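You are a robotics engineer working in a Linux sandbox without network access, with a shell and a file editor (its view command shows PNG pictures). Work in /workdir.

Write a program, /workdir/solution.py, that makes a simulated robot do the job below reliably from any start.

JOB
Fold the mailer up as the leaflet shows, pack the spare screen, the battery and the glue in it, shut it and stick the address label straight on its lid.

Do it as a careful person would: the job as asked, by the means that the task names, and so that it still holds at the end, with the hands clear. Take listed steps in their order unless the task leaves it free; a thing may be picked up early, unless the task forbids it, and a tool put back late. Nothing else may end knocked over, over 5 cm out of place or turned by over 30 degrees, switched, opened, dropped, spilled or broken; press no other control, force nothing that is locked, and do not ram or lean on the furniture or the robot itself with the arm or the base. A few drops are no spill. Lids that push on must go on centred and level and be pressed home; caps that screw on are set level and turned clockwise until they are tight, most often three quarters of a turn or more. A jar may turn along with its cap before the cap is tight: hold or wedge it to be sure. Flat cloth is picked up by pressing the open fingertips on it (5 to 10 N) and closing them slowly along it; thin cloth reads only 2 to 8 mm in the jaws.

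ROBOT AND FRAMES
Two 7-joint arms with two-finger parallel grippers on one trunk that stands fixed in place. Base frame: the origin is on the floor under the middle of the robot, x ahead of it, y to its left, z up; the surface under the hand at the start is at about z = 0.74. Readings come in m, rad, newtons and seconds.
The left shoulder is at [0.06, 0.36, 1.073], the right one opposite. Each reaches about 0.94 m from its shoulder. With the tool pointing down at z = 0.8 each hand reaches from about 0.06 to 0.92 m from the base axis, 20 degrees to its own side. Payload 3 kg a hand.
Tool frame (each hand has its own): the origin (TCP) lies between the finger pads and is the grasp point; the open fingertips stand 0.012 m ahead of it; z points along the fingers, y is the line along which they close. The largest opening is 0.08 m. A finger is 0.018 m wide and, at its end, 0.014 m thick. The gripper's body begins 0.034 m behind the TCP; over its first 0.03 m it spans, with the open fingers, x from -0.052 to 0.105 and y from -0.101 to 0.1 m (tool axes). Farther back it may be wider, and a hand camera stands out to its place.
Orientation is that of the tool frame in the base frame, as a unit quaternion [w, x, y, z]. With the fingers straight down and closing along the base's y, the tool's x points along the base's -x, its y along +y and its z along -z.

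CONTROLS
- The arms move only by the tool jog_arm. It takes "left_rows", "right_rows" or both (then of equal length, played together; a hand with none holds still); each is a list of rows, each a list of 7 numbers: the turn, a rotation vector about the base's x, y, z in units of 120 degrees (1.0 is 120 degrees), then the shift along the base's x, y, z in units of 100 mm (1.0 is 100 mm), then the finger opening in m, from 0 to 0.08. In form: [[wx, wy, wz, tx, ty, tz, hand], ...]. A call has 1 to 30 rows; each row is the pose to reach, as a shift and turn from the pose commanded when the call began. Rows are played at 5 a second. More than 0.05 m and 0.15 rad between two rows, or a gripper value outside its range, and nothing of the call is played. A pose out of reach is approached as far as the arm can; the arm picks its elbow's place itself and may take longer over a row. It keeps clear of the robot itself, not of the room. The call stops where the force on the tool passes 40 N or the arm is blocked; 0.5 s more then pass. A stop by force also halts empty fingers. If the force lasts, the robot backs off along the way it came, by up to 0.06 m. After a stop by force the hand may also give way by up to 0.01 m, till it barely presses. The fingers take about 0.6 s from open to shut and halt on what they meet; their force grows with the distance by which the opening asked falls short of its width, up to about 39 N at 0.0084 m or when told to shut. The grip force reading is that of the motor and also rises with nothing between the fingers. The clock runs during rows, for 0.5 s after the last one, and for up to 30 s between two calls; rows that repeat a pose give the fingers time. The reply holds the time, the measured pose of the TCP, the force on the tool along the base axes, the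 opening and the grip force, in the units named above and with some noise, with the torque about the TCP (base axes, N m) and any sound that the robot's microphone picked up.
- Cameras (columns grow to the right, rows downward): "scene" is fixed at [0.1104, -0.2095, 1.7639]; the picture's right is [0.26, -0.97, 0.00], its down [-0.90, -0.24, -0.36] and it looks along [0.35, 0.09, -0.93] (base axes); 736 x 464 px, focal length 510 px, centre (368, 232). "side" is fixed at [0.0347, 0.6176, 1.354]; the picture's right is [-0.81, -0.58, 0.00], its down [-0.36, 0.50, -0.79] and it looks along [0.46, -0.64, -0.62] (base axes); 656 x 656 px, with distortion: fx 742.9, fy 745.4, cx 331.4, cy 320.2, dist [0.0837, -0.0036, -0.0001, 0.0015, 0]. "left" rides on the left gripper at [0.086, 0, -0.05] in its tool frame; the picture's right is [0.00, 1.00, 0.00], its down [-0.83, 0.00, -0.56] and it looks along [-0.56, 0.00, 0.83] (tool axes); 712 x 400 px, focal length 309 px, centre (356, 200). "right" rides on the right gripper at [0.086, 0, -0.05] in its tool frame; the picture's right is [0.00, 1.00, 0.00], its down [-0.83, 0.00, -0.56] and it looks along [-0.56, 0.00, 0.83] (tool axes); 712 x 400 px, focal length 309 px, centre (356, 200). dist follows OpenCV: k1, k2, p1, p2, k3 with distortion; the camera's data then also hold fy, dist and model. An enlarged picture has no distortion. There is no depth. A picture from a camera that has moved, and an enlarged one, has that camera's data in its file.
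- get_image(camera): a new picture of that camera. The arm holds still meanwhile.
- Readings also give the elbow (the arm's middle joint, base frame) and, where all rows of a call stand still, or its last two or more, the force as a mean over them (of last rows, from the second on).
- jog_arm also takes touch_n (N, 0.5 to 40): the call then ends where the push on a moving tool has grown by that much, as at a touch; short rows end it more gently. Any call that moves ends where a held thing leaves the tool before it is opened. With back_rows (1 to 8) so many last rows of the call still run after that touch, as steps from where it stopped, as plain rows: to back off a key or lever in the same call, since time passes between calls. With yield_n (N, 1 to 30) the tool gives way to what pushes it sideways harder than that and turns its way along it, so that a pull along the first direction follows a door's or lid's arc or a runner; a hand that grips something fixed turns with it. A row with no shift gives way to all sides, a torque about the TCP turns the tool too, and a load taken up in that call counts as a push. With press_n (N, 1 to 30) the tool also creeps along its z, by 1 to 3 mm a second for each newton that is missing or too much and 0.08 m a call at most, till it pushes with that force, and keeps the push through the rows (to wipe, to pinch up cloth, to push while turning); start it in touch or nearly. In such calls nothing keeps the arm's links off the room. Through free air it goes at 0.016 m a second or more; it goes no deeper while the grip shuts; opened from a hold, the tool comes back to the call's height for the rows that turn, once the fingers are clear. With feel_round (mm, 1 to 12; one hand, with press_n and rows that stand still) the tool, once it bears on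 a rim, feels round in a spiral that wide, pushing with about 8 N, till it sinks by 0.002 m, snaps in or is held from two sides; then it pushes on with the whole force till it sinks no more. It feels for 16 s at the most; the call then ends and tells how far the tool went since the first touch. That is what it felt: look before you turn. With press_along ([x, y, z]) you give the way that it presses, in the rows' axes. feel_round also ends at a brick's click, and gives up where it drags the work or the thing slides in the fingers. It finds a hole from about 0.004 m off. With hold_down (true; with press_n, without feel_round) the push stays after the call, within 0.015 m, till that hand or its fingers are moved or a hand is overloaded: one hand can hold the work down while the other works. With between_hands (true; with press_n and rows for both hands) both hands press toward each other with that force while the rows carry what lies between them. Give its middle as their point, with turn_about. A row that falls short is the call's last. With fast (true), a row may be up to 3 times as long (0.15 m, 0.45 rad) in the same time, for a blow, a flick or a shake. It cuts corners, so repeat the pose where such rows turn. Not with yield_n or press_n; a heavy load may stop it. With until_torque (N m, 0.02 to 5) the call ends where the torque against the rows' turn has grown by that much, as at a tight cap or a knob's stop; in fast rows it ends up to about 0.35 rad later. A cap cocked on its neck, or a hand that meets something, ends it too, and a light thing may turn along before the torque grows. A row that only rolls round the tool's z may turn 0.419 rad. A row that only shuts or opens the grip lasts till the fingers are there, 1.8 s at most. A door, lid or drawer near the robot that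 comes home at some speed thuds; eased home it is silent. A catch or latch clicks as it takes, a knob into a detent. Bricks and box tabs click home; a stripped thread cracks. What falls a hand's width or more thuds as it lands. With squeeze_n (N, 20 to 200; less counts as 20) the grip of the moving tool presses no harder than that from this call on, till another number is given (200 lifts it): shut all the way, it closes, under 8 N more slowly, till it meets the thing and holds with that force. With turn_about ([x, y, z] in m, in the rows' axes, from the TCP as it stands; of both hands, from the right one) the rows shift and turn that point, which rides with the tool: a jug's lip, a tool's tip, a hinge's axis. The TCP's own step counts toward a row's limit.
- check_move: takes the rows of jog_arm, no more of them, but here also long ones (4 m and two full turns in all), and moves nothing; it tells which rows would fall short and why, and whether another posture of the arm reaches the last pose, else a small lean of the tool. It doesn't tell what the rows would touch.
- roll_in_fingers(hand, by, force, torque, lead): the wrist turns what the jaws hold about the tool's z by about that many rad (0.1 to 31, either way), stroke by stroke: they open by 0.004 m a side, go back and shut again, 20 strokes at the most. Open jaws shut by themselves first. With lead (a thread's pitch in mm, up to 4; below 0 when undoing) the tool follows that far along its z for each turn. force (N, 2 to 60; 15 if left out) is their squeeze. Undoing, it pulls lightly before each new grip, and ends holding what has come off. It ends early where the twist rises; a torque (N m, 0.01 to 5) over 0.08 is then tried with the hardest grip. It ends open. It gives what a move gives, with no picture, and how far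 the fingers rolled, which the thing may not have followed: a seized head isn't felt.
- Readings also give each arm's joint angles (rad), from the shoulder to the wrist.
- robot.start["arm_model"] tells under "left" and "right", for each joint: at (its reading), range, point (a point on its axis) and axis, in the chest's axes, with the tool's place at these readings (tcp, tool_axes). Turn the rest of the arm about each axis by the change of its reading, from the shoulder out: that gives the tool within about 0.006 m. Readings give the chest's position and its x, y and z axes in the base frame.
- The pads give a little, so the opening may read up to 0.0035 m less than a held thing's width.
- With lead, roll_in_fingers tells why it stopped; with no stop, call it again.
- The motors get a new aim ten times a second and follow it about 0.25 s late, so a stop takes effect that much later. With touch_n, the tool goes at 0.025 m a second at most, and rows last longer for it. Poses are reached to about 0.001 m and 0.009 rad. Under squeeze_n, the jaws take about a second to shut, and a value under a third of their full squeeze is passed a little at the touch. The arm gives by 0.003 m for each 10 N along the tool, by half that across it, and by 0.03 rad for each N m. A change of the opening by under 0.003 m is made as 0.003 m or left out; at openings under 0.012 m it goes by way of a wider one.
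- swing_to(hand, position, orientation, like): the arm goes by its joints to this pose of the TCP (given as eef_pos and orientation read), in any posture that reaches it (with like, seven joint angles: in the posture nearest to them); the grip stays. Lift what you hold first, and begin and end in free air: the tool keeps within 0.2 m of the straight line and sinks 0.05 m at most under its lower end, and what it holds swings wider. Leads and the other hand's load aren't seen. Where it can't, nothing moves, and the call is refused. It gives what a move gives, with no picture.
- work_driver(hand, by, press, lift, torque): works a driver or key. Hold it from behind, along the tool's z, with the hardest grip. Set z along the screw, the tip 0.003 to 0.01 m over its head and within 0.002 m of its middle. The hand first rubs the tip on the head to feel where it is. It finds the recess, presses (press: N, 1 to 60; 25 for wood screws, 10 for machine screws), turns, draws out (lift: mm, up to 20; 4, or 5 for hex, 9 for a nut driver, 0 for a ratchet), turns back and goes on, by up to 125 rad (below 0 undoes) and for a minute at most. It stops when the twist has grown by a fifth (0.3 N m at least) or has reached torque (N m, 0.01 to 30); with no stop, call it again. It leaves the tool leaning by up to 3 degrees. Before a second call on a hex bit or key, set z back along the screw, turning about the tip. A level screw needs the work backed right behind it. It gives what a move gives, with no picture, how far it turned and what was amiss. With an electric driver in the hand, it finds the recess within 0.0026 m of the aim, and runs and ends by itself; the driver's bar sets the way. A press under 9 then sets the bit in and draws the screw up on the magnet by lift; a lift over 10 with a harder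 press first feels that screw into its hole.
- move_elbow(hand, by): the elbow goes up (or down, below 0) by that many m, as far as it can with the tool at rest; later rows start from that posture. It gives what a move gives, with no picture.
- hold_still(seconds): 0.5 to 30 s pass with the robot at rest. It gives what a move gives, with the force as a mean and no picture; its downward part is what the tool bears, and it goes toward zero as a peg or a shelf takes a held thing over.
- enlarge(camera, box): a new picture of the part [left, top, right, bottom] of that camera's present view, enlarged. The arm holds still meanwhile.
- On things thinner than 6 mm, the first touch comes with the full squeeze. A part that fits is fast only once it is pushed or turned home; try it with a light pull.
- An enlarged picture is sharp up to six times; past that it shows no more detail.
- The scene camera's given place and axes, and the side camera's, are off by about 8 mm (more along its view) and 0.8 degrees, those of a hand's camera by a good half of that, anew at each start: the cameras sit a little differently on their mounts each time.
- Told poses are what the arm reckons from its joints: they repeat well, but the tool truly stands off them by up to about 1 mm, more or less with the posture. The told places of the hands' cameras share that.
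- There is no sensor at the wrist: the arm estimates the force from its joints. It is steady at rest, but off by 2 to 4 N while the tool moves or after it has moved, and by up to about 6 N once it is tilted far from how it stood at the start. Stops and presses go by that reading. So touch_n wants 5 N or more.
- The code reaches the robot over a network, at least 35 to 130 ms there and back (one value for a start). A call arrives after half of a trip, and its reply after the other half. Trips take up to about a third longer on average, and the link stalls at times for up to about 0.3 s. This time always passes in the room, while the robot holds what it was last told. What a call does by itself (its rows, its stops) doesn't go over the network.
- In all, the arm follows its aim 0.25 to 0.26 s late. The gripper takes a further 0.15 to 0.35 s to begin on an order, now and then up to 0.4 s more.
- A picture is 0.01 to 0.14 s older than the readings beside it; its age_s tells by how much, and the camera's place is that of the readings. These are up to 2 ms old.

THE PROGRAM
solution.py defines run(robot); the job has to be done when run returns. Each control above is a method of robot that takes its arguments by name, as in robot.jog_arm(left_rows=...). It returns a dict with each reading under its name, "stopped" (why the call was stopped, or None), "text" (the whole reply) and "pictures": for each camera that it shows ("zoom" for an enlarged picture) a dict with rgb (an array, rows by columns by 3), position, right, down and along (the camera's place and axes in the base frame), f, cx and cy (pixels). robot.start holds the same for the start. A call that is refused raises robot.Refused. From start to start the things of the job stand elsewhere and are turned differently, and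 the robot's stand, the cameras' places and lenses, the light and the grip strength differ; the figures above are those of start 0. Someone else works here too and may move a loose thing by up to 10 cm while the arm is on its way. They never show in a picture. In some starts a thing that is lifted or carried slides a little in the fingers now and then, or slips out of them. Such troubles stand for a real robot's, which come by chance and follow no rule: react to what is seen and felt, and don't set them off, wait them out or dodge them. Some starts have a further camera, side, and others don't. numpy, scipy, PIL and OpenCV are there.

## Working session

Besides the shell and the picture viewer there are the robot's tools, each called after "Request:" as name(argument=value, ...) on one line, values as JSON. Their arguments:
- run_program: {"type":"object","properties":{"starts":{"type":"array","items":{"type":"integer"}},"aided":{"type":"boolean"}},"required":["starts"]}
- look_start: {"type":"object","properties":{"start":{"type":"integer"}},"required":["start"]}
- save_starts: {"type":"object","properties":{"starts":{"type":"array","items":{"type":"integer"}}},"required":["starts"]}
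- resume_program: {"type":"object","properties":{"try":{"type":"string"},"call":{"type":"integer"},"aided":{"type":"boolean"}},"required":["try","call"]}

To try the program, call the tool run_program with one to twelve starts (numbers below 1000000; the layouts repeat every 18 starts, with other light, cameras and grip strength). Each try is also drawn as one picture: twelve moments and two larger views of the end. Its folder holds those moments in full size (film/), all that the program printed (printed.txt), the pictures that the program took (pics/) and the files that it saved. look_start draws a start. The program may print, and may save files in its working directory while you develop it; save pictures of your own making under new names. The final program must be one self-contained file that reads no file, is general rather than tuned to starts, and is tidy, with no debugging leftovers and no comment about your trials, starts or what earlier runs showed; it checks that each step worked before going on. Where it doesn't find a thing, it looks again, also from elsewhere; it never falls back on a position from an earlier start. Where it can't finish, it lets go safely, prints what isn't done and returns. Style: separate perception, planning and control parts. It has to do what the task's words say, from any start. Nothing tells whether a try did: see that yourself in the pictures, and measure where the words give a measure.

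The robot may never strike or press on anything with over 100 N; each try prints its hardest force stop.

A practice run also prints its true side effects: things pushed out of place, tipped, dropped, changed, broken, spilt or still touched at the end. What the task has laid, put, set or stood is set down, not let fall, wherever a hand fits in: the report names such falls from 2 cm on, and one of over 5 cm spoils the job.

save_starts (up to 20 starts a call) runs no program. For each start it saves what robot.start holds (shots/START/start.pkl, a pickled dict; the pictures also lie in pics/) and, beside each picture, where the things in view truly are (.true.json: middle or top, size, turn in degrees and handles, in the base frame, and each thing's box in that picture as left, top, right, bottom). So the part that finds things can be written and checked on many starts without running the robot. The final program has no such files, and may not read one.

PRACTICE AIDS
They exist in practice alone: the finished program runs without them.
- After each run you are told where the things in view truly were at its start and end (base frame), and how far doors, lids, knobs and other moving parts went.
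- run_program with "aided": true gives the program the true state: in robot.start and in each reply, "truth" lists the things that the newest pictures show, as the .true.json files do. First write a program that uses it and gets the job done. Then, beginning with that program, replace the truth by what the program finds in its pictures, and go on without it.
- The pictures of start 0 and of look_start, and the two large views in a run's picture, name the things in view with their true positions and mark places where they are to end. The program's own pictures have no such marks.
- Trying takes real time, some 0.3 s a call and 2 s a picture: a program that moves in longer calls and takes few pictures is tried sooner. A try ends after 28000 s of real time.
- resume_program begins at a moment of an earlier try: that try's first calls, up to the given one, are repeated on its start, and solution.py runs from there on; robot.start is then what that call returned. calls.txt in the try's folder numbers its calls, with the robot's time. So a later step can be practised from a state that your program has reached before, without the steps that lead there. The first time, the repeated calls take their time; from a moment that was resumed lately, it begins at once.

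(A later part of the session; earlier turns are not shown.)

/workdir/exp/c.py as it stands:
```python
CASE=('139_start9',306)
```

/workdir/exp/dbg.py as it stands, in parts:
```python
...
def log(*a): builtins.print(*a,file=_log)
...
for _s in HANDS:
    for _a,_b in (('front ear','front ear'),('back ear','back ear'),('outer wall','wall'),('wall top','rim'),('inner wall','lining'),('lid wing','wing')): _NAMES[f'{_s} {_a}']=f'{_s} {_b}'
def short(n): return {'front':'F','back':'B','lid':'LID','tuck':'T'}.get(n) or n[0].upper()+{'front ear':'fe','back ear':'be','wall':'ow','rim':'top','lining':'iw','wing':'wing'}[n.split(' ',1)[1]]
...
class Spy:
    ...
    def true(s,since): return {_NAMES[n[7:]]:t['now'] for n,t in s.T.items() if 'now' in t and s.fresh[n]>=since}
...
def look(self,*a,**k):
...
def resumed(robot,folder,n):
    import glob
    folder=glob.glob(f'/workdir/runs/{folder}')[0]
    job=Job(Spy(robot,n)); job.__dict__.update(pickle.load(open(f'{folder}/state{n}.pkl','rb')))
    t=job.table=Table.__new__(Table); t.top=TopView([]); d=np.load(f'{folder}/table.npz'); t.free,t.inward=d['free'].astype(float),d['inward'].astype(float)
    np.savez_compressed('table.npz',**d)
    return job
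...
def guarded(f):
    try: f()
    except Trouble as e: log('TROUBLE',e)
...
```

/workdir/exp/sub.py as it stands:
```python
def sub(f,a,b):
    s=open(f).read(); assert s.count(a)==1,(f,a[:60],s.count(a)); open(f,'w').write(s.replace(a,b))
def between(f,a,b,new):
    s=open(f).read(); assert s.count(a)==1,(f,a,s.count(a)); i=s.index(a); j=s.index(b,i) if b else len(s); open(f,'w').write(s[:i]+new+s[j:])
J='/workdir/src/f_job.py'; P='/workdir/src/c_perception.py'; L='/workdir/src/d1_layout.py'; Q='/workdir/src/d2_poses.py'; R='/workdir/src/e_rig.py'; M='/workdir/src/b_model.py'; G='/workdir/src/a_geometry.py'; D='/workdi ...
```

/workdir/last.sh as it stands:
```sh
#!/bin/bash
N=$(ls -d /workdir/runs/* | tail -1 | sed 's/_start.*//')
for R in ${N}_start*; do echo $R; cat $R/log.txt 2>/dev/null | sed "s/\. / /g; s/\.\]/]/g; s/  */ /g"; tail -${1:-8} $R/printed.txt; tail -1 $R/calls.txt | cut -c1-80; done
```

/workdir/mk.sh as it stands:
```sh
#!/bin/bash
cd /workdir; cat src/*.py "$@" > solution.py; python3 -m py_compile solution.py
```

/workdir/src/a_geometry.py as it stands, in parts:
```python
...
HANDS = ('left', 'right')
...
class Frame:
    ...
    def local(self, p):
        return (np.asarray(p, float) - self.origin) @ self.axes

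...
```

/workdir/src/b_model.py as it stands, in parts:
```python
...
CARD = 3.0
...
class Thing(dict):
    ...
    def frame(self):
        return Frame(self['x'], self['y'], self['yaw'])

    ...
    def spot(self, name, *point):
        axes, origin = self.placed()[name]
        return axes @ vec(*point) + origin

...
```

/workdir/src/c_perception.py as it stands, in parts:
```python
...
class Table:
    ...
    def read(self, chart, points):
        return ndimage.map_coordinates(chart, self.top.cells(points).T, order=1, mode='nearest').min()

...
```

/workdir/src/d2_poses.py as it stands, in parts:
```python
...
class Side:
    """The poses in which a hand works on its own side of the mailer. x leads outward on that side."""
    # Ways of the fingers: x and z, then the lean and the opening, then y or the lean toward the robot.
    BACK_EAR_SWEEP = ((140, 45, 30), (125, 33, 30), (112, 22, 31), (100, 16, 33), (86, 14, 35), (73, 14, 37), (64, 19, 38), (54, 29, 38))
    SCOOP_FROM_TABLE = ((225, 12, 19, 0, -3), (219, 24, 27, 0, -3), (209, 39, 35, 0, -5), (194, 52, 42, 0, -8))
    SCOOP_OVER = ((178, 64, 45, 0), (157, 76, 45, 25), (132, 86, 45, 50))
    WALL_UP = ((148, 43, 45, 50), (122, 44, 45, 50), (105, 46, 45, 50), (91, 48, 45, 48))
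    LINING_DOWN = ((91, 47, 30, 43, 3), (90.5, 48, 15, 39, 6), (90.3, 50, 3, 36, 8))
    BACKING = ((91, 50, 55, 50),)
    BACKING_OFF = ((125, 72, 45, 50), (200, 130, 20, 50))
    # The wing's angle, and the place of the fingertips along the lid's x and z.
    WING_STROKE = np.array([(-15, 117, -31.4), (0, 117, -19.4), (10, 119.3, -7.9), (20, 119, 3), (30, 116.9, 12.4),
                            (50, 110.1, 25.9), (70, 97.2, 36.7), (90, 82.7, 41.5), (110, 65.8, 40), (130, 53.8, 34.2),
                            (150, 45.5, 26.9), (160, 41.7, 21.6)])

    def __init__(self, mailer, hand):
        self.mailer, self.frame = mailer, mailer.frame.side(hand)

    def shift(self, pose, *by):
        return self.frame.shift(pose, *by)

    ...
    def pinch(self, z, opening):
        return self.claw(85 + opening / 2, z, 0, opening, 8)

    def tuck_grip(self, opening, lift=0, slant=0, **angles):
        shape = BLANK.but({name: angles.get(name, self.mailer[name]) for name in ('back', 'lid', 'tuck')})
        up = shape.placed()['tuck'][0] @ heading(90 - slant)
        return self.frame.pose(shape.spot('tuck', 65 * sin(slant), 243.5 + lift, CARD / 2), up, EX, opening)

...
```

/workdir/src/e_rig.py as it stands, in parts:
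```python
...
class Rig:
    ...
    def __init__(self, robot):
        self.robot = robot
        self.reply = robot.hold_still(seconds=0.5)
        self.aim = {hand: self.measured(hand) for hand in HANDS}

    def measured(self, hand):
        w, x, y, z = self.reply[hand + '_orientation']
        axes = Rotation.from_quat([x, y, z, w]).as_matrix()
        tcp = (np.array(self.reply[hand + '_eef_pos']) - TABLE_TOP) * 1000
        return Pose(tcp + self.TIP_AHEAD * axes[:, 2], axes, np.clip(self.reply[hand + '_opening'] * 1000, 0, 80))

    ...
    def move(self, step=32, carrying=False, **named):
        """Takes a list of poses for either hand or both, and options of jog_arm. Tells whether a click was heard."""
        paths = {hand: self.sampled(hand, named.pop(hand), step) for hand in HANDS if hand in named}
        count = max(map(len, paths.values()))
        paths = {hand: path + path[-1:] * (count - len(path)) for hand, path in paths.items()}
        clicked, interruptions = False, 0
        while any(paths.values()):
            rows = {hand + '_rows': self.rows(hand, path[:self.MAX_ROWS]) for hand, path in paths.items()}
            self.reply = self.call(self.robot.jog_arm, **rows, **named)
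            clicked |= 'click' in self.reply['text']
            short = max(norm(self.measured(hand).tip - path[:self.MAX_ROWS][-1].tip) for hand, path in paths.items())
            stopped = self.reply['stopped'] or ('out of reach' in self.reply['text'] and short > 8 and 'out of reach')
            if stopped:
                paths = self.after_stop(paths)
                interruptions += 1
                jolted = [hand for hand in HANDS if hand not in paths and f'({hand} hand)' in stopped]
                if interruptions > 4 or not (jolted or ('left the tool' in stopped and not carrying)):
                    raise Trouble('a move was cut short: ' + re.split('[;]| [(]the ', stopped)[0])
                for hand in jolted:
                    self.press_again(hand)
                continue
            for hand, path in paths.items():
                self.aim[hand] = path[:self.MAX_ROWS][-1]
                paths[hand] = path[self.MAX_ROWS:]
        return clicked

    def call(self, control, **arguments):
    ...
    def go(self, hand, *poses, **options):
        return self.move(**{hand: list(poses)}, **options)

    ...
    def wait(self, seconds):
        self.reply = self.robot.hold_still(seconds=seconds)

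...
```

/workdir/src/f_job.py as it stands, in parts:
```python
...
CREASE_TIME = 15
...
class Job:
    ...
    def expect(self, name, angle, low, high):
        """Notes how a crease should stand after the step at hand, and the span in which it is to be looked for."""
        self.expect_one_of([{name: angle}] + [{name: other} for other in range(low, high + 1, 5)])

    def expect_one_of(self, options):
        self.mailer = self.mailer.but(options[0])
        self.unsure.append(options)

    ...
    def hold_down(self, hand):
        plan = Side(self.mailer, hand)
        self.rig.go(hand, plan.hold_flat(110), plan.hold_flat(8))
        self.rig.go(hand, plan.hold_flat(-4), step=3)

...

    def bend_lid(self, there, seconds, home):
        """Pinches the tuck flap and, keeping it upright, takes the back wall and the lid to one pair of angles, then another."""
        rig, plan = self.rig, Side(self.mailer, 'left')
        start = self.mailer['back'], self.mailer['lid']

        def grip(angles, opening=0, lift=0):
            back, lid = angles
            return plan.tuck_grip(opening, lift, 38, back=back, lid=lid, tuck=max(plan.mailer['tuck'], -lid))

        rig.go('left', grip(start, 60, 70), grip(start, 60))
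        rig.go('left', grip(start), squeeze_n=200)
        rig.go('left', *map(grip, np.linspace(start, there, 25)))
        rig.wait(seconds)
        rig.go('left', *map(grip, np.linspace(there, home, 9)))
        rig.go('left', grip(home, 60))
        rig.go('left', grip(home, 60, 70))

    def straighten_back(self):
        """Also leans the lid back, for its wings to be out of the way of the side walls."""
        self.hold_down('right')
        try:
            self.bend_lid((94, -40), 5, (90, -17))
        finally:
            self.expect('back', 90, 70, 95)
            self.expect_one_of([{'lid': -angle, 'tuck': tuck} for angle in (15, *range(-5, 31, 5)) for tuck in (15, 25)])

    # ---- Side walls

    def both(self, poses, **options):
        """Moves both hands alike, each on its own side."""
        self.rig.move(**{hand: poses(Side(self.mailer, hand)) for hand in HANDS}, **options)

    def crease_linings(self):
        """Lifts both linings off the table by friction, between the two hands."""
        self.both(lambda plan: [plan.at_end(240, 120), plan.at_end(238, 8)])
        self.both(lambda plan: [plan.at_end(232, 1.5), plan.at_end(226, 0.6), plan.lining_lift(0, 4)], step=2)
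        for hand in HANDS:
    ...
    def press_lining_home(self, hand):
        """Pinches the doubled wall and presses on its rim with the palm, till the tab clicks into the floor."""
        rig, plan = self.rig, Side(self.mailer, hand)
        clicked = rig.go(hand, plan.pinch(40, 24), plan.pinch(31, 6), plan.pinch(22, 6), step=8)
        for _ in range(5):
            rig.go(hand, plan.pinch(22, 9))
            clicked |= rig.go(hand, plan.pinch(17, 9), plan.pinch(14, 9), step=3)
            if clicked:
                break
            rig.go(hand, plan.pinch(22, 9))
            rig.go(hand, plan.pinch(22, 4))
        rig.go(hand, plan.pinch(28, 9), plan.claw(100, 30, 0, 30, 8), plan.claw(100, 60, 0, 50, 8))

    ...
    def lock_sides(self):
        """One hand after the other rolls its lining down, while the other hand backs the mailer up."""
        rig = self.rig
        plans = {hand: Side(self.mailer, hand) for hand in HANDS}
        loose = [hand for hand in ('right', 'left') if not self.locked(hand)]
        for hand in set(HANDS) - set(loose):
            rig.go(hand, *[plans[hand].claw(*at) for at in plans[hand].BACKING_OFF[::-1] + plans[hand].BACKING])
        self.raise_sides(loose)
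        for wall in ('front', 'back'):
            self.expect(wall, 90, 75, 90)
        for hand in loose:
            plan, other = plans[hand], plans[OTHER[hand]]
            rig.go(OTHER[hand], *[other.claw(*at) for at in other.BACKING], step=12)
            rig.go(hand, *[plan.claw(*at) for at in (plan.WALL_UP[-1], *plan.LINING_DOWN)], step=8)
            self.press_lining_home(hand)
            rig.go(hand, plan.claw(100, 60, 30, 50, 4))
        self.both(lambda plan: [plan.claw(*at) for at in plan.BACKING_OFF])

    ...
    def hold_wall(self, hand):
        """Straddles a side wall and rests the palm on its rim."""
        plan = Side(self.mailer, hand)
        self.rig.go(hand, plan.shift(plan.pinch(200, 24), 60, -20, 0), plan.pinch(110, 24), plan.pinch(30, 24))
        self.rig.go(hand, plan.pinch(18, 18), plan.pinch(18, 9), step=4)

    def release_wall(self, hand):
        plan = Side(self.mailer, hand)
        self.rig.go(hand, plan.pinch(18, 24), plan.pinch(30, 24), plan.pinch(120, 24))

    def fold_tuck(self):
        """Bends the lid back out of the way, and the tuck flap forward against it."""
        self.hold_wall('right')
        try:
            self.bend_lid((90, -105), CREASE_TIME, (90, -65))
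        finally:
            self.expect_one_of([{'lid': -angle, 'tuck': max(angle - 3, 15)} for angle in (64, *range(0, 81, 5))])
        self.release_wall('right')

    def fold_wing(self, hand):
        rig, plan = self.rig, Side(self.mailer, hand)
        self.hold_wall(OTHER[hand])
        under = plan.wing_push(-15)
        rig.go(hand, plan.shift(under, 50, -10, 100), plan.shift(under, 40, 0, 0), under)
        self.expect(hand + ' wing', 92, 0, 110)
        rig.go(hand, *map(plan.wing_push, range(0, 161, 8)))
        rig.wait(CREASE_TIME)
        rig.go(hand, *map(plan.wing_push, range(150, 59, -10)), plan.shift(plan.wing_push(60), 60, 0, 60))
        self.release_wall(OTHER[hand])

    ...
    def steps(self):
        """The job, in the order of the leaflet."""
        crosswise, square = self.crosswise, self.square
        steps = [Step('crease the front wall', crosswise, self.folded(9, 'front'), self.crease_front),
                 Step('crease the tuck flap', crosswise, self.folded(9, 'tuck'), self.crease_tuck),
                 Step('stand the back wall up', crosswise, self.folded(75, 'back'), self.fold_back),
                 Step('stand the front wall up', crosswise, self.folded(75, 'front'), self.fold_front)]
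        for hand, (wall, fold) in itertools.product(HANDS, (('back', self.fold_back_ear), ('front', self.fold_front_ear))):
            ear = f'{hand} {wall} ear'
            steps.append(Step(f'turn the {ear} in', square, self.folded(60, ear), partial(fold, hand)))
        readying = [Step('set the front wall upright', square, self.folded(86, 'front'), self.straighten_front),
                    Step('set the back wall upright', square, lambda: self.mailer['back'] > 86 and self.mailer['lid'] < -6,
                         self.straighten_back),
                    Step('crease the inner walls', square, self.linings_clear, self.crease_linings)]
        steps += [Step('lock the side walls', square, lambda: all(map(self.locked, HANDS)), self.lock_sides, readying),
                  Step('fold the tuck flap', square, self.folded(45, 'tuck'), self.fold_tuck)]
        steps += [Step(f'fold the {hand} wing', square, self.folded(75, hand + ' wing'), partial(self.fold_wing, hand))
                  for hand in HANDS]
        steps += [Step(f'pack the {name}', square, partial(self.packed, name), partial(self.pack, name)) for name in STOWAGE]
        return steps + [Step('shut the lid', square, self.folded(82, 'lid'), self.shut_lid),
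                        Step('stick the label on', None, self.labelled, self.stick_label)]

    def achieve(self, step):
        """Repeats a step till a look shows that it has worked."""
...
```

View /tmp/m.png

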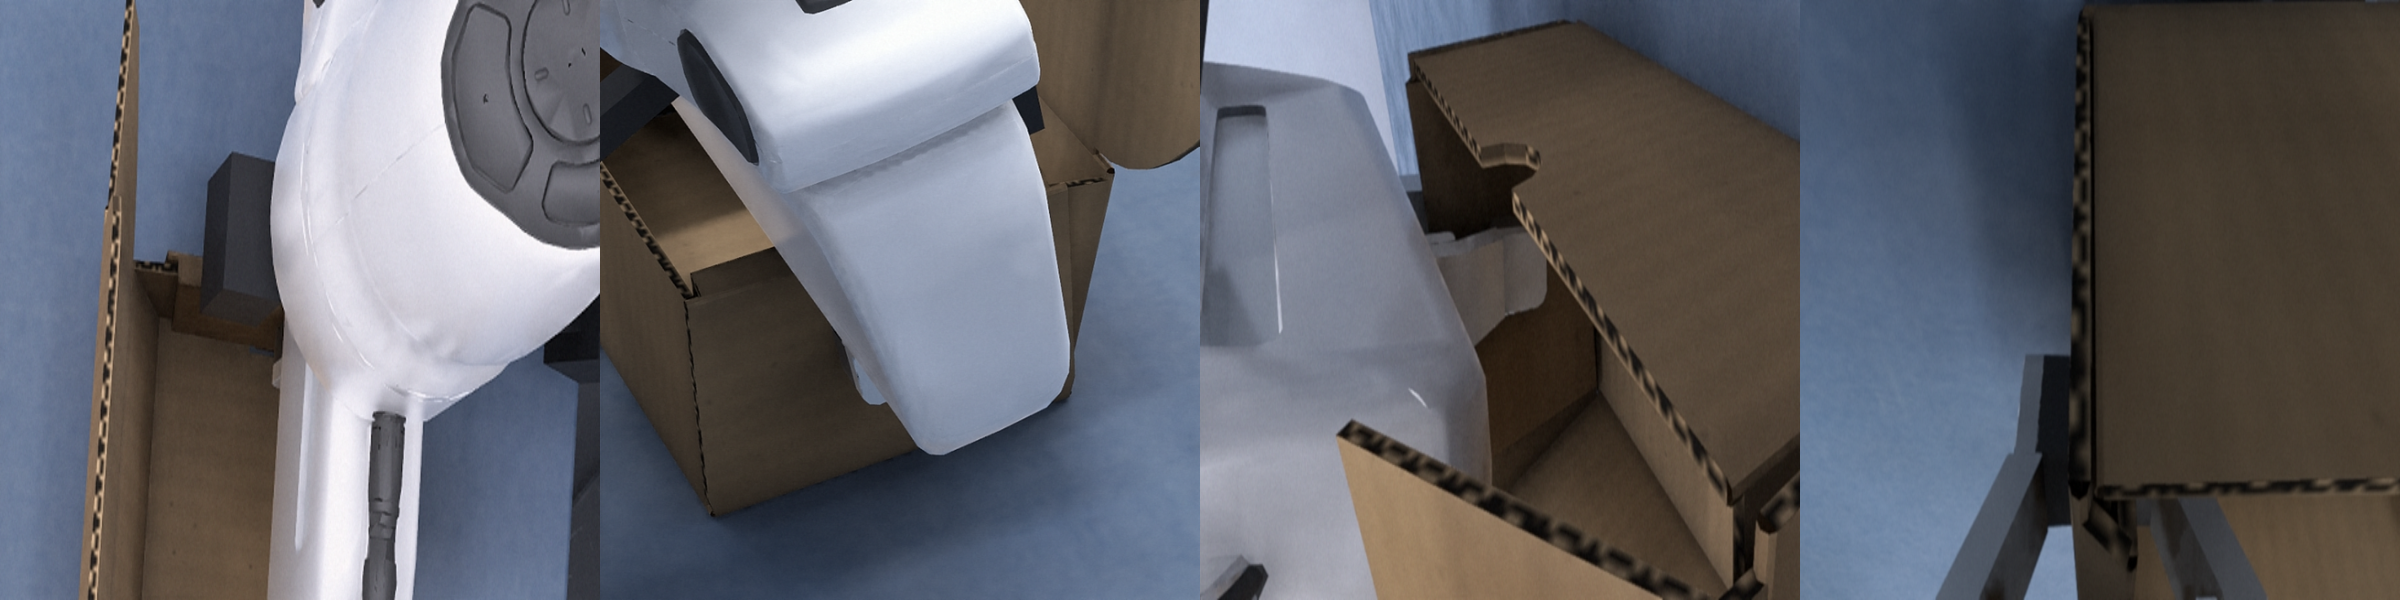

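```bash
cd /workdir && cat > /tmp/e.py <<'EOT'
exec(open('/workdir/exp/sub.py').read())
between(J,"    def bend_lid(self","    # ---- Side walls",'''    def straighten_back(self):
        """Nudges the tuck flap with the pad of one finger or the other."""
        rig, plan, start = self.rig, Side(self.mailer, 'left'), self.mailer['back']
        self.hold_down('right')
        rig.go('left', plan.tuck_grip(40, 70, 38), plan.tuck_grip(40, 0, 38))
        self.expect_back_wall()
        there = plan.tuck_grip(40, 0, 38, back=89)
        rig.go('left', plan.shift(there, 0, -18.5 * np.sign(89 - start), 0), step=3)
        rig.wait(1)
        rig.go('left', there, plan.tuck_grip(40, 70, 38, back=89), step=12)

    def expect_back_wall(self):
        self.expect_one_of([{'back': back, 'lid': lid} for back in (89, *range(55, 96, 5)) for lid in (3, -4, 10)])

    def back_upright(self):
        """Leaning out, it would bring its ears in the way of the rims; leaning in, the wings in the way of the linings."""
        return self.mailer['back'] > 86 and self.mailer.frame.local(self.mailer.spot('lid', 0, 138, CARD))[1] > 44.5

''')
between(J,"        self.hold_wall('right')\n        try:","    def fold_wing",'''        rig, plan = self.rig, Side(self.mailer, 'left')
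        lid, tuck = self.mailer['lid'], self.mailer['tuck']

        def grip(angle, opening, lift=0):
            return plan.tuck_grip(opening, lift, 38, back=90, lid=angle, tuck=max(tuck, -angle))

        self.hold_wall('right')
        rig.go('left', grip(lid, 60, 70), grip(lid, 60))
        rig.go('left', grip(lid, 0), squeeze_n=200)
        self.expect_one_of([{'lid': -angle, 'tuck': max(angle - 3, tuck)} for angle in (64, *range(0, 81, 5))])
        rig.go('left', *[grip(angle, 0) for angle in np.linspace(lid, -105, 25)])
        rig.wait(CREASE_TIME)
        rig.go('left', *[grip(angle, 0) for angle in range(-100, -64, 5)])
        rig.go('left', grip(-65, 60))
        rig.go('left', grip(-65, 60, 70))
        self.release_wall('right')

''')
sub(J,"lambda: self.mailer['back'] > 86 and self.mailer['lid'] < -6,\n                         self.straighten_back)","self.back_upright, self.straighten_back)")
sub(J,'''        for wall in ('front', 'back'):
            self.expect(wall, 90, 75, 90)
''','''        self.expect('front', 90, 75, 90)
        self.expect_back_wall()
''')
between(J,"        clicked = rig.go(hand, plan.pinch(40, 24)","        rig.go(hand, plan.pinch(28, 9)",'''        clicks = rig.clicks
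        rig.go(hand, plan.pinch(40, 24), plan.pinch(31, 6), plan.pinch(25, 6), step=8)
        for _ in range(5):
            rig.go(hand, plan.pinch(24, 9))
            with contextlib.suppress(Trouble):
                rig.go(hand, plan.pinch(17, 9), plan.pinch(14.5, 9), step=2.5)
            if rig.clicks > clicks:
                break
            rig.go(hand, plan.pinch(24, 9))
            rig.go(hand, plan.pinch(24, 4))
''')
sub(Q,"BACKING_OFF = ((125, 72, 45, 50), (200, 130, 20, 50))","BACKING_OFF = ((100, 45, 50, 80), (190, 35, 45, 80), (230, 120, 20, 80))")
sub(R,"        self.aim = {hand: self.measured(hand) for hand in HANDS}\n","        self.aim = {hand: self.measured(hand) for hand in HANDS}\n        self.clicks = 0\n")
sub(R," Tells whether a click was heard.","")
sub(R,"clicked, interruptions = False, 0","interruptions = 0")
sub(R,"clicked |= 'click' in","self.clicks += 'click' in")
sub(R,"        return clicked\n","")
sub(D,"('front ear','front ear')","('front ear','front ear')")
EOT
python3 /tmp/e.py && cat > exp/t1.py <<'EOT'
def main(robot):
    job=resumed(robot,*CASE); rig=job.rig
    job.look(); S=[s for s in job.steps() if 'lock' in s.name][0]
    job.achieve(S)
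def run(robot): guarded(lambda: main(robot))
EOT
cat >> exp/dbg.py <<'EOT'
_plh=Job.press_lining_home
def plh(self,hand):
    _plh(self,hand); T=self.rig.robot.true(self.rig.robot.n); log('rim %s/%s'%tuple(round(T.get(f'{hand} {p}',-1)) for p in('rim','lining')))
Job.press_lining_home=plh
EOT
echo "CASE=('139_start9',306)" > exp/c.py; ./mk.sh exp/dbg.py exp/t1.py exp/c.py
```

```text
(no output)
```

Request:
resume_program(try="139_start9", call=306, aided=true)

```text
start 9: the program ran to its end; ended at 806 s after 78 calls; force stops 0; side effects: none; picture: runs/142_start9/film.png
truly, at the start (base frame, m): mailer middle [0.473, -0.015, 0.741], turned 127.0 degrees; spare screen middle [0.601, 0.174, 0.748], turned -12.0 degrees; mailer inside top [0.47, -0.018, 0.743], turned 127.0 degrees; battery middle [0.47, 0.315, 0.748], turned 137.0 degrees; glue middle [0.648, 0.372, 0.749], turned -92.0 degrees; address label middle [0.606, -0.382, 0.815], turned -84.0 degrees; mailer left outer wall middle [0.547, -0.112, 0.741], turned to -0.0 degrees (shut 90.0, open 0.0); mailer left wall top middle [0.569, -0.14, 0.741], turned to -0.0 degrees (shut 90.0, open 0.0); mailer left back ear middle [0.474, -0.149, 0.741], turned to 0.0 degrees (shut 90.0, open 0.0); mailer left inner wall middle [0.59, -0.168, 0.741], turned to -0.0 degrees (shut 90.0, open 0.0); mailer left front ear middle [0.601, -0.051, 0.741], turned to -0.0 degrees (shut 90.0, open 0.0); mailer back wall middle [0.408, -0.065, 0.741], turned to -0.0 degrees (shut 90.0, open 0.0); mailer front wall middle [0.538, 0.034, 0.741], turned to 0.0 degrees (shut 90.0, open 0.0); mailer left lid wing middle [0.407, -0.193, 0.741], turned to 0.0 degrees (shut 90.0, open 0.0); mailer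 lid middle [0.345, -0.113, 0.741], turned to -0.0 degrees (shut 90.0, open 0.0); mailer right back ear middle [0.345, 0.021, 0.741], turned to 0.0 degrees (shut 90.0, open 0.0)
truly, at the end (base frame, m): mailer middle [0.449, 0.023, 0.741], turned -89.0 degrees; spare screen middle [0.762, 0.341, 0.748], turned 0.0 degrees; mailer inside top [0.453, 0.023, 0.743], turned -89.0 degrees; battery middle [0.4, 0.517, 0.748], turned 90.0 degrees; glue middle [0.642, 0.58, 0.749], turned 0.0 degrees; address label middle [0.606, -0.382, 0.815], turned -84.0 degrees; mailer left lid wing middle [0.495, 0.124, 0.853], turned to -1.3 degrees (shut 90.0, open 0.0); mailer tuck flap middle [0.484, 0.023, 0.929], turned to 12.3 degrees (shut 90.0, open 0.0); mailer right lid wing middle [0.497, -0.078, 0.853], turned to -1.0 degrees (shut 90.0, open 0.0); mailer left wall top middle [0.448, 0.108, 0.807], turned to 87.7 degrees (shut 90.0, open 0.0); mailer lid middle [0.496, 0.023, 0.854], turned to 5.1 degrees (shut 90.0, open 0.0); mailer right wall top middle [0.45, -0.063, 0.807], turned to 80.8 degrees (shut 90.0, open 0.0); mailer left outer wall middle [0.448, 0.111, 0.774], turned to 89.6 degrees (shut 90.0, open 0.0); mailer left inner wall middle [0.448, 0.104, 0.775], turned to 91.6 degrees (shut 90.0, open 0.0); mailer left back ear middle [0.476, 0.108, 0.773], turned to 89.4 degrees (shut 90.0, open 0.0); mailer left front ear middle [0.421, 0.107, 0.772], turned to 89.4 degrees (shut 90.0, open 0.0)
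truly, parts that move: mailer left outer wall turns from 90 (shut) to 0 (open) degrees: -0 at the start, -0.1 to 90.5 on the way, 89.6 at the end; mailer left wall top turns from 90 (shut) to 0 (open) degrees: -0 at the start, -0.4 to 89 on the way, 87.7 at the end; mailer left back ear turns from 90 (shut) to 0 (open) degrees: 0 at the start, 0 to 90 on the way, 89.4 at the end; mailer left inner wall turns from 90 (shut) to 0 (open) degrees: -0 at the start, -0 to 125 on the way, 91.6 at the end; mailer left front ear turns from 90 (shut) to 0 (open) degrees: -0 at the start, -0 to 90.1 on the way, 89.4 at the end; mailer back wall turns from 90 (shut) to 0 (open) degrees: -0 at the start, -0 to 88.9 on the way, 88.9 at the end; mailer front wall turns from 90 (shut) to 0 (open) degrees: 0 at the start, 0 to 90.6 on the way, 90.6 at the end; mailer left lid wing turns from 90 (shut) to 0 (open) degrees: 0 at the start, -1.3 to 0 on the way, -1.3 at the end
```

```bash
cd /workdir && ./last.sh 3 | cut -c1-230
```

```text
/workdir/runs/142_start9
#317 look 448,23,-89 s0.94 err 0,2,1 Lbe=91(86) Rbe=96(89) |F3
#317 straighten_back
#333 look 448,23,-90 s0.93 err 0,2,0 B=89(89) LID=6(6) Lbe=91(86) Rbe=96(89) |F20
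#333 crease_linings
#353 look 449,22,-89 s0.92 err 1,1,1 Low=0(0) Liw=28(29) Lbe=91(86) Row=-0(0) Riw=28(28) Rbe=96(89) |F17
#353 lock_sides
#353 raise_sides
#357 press_lining_home right
 #364 heard: click
rim 82/97
#368 press_lining_home left
 #371 heard: click
rim 88/92
#384 look 450,24,-89 s0.90 err 1,1,0 F=90 B=89 LID=6(5) Low=90(90) Ltop=90(88) Liw=90(92) Row=91(90) Rtop=90(81) Riw=90(98) Rfe=95(89) Rbe=96(89) |F35
384 806.4 s jog_arm
```

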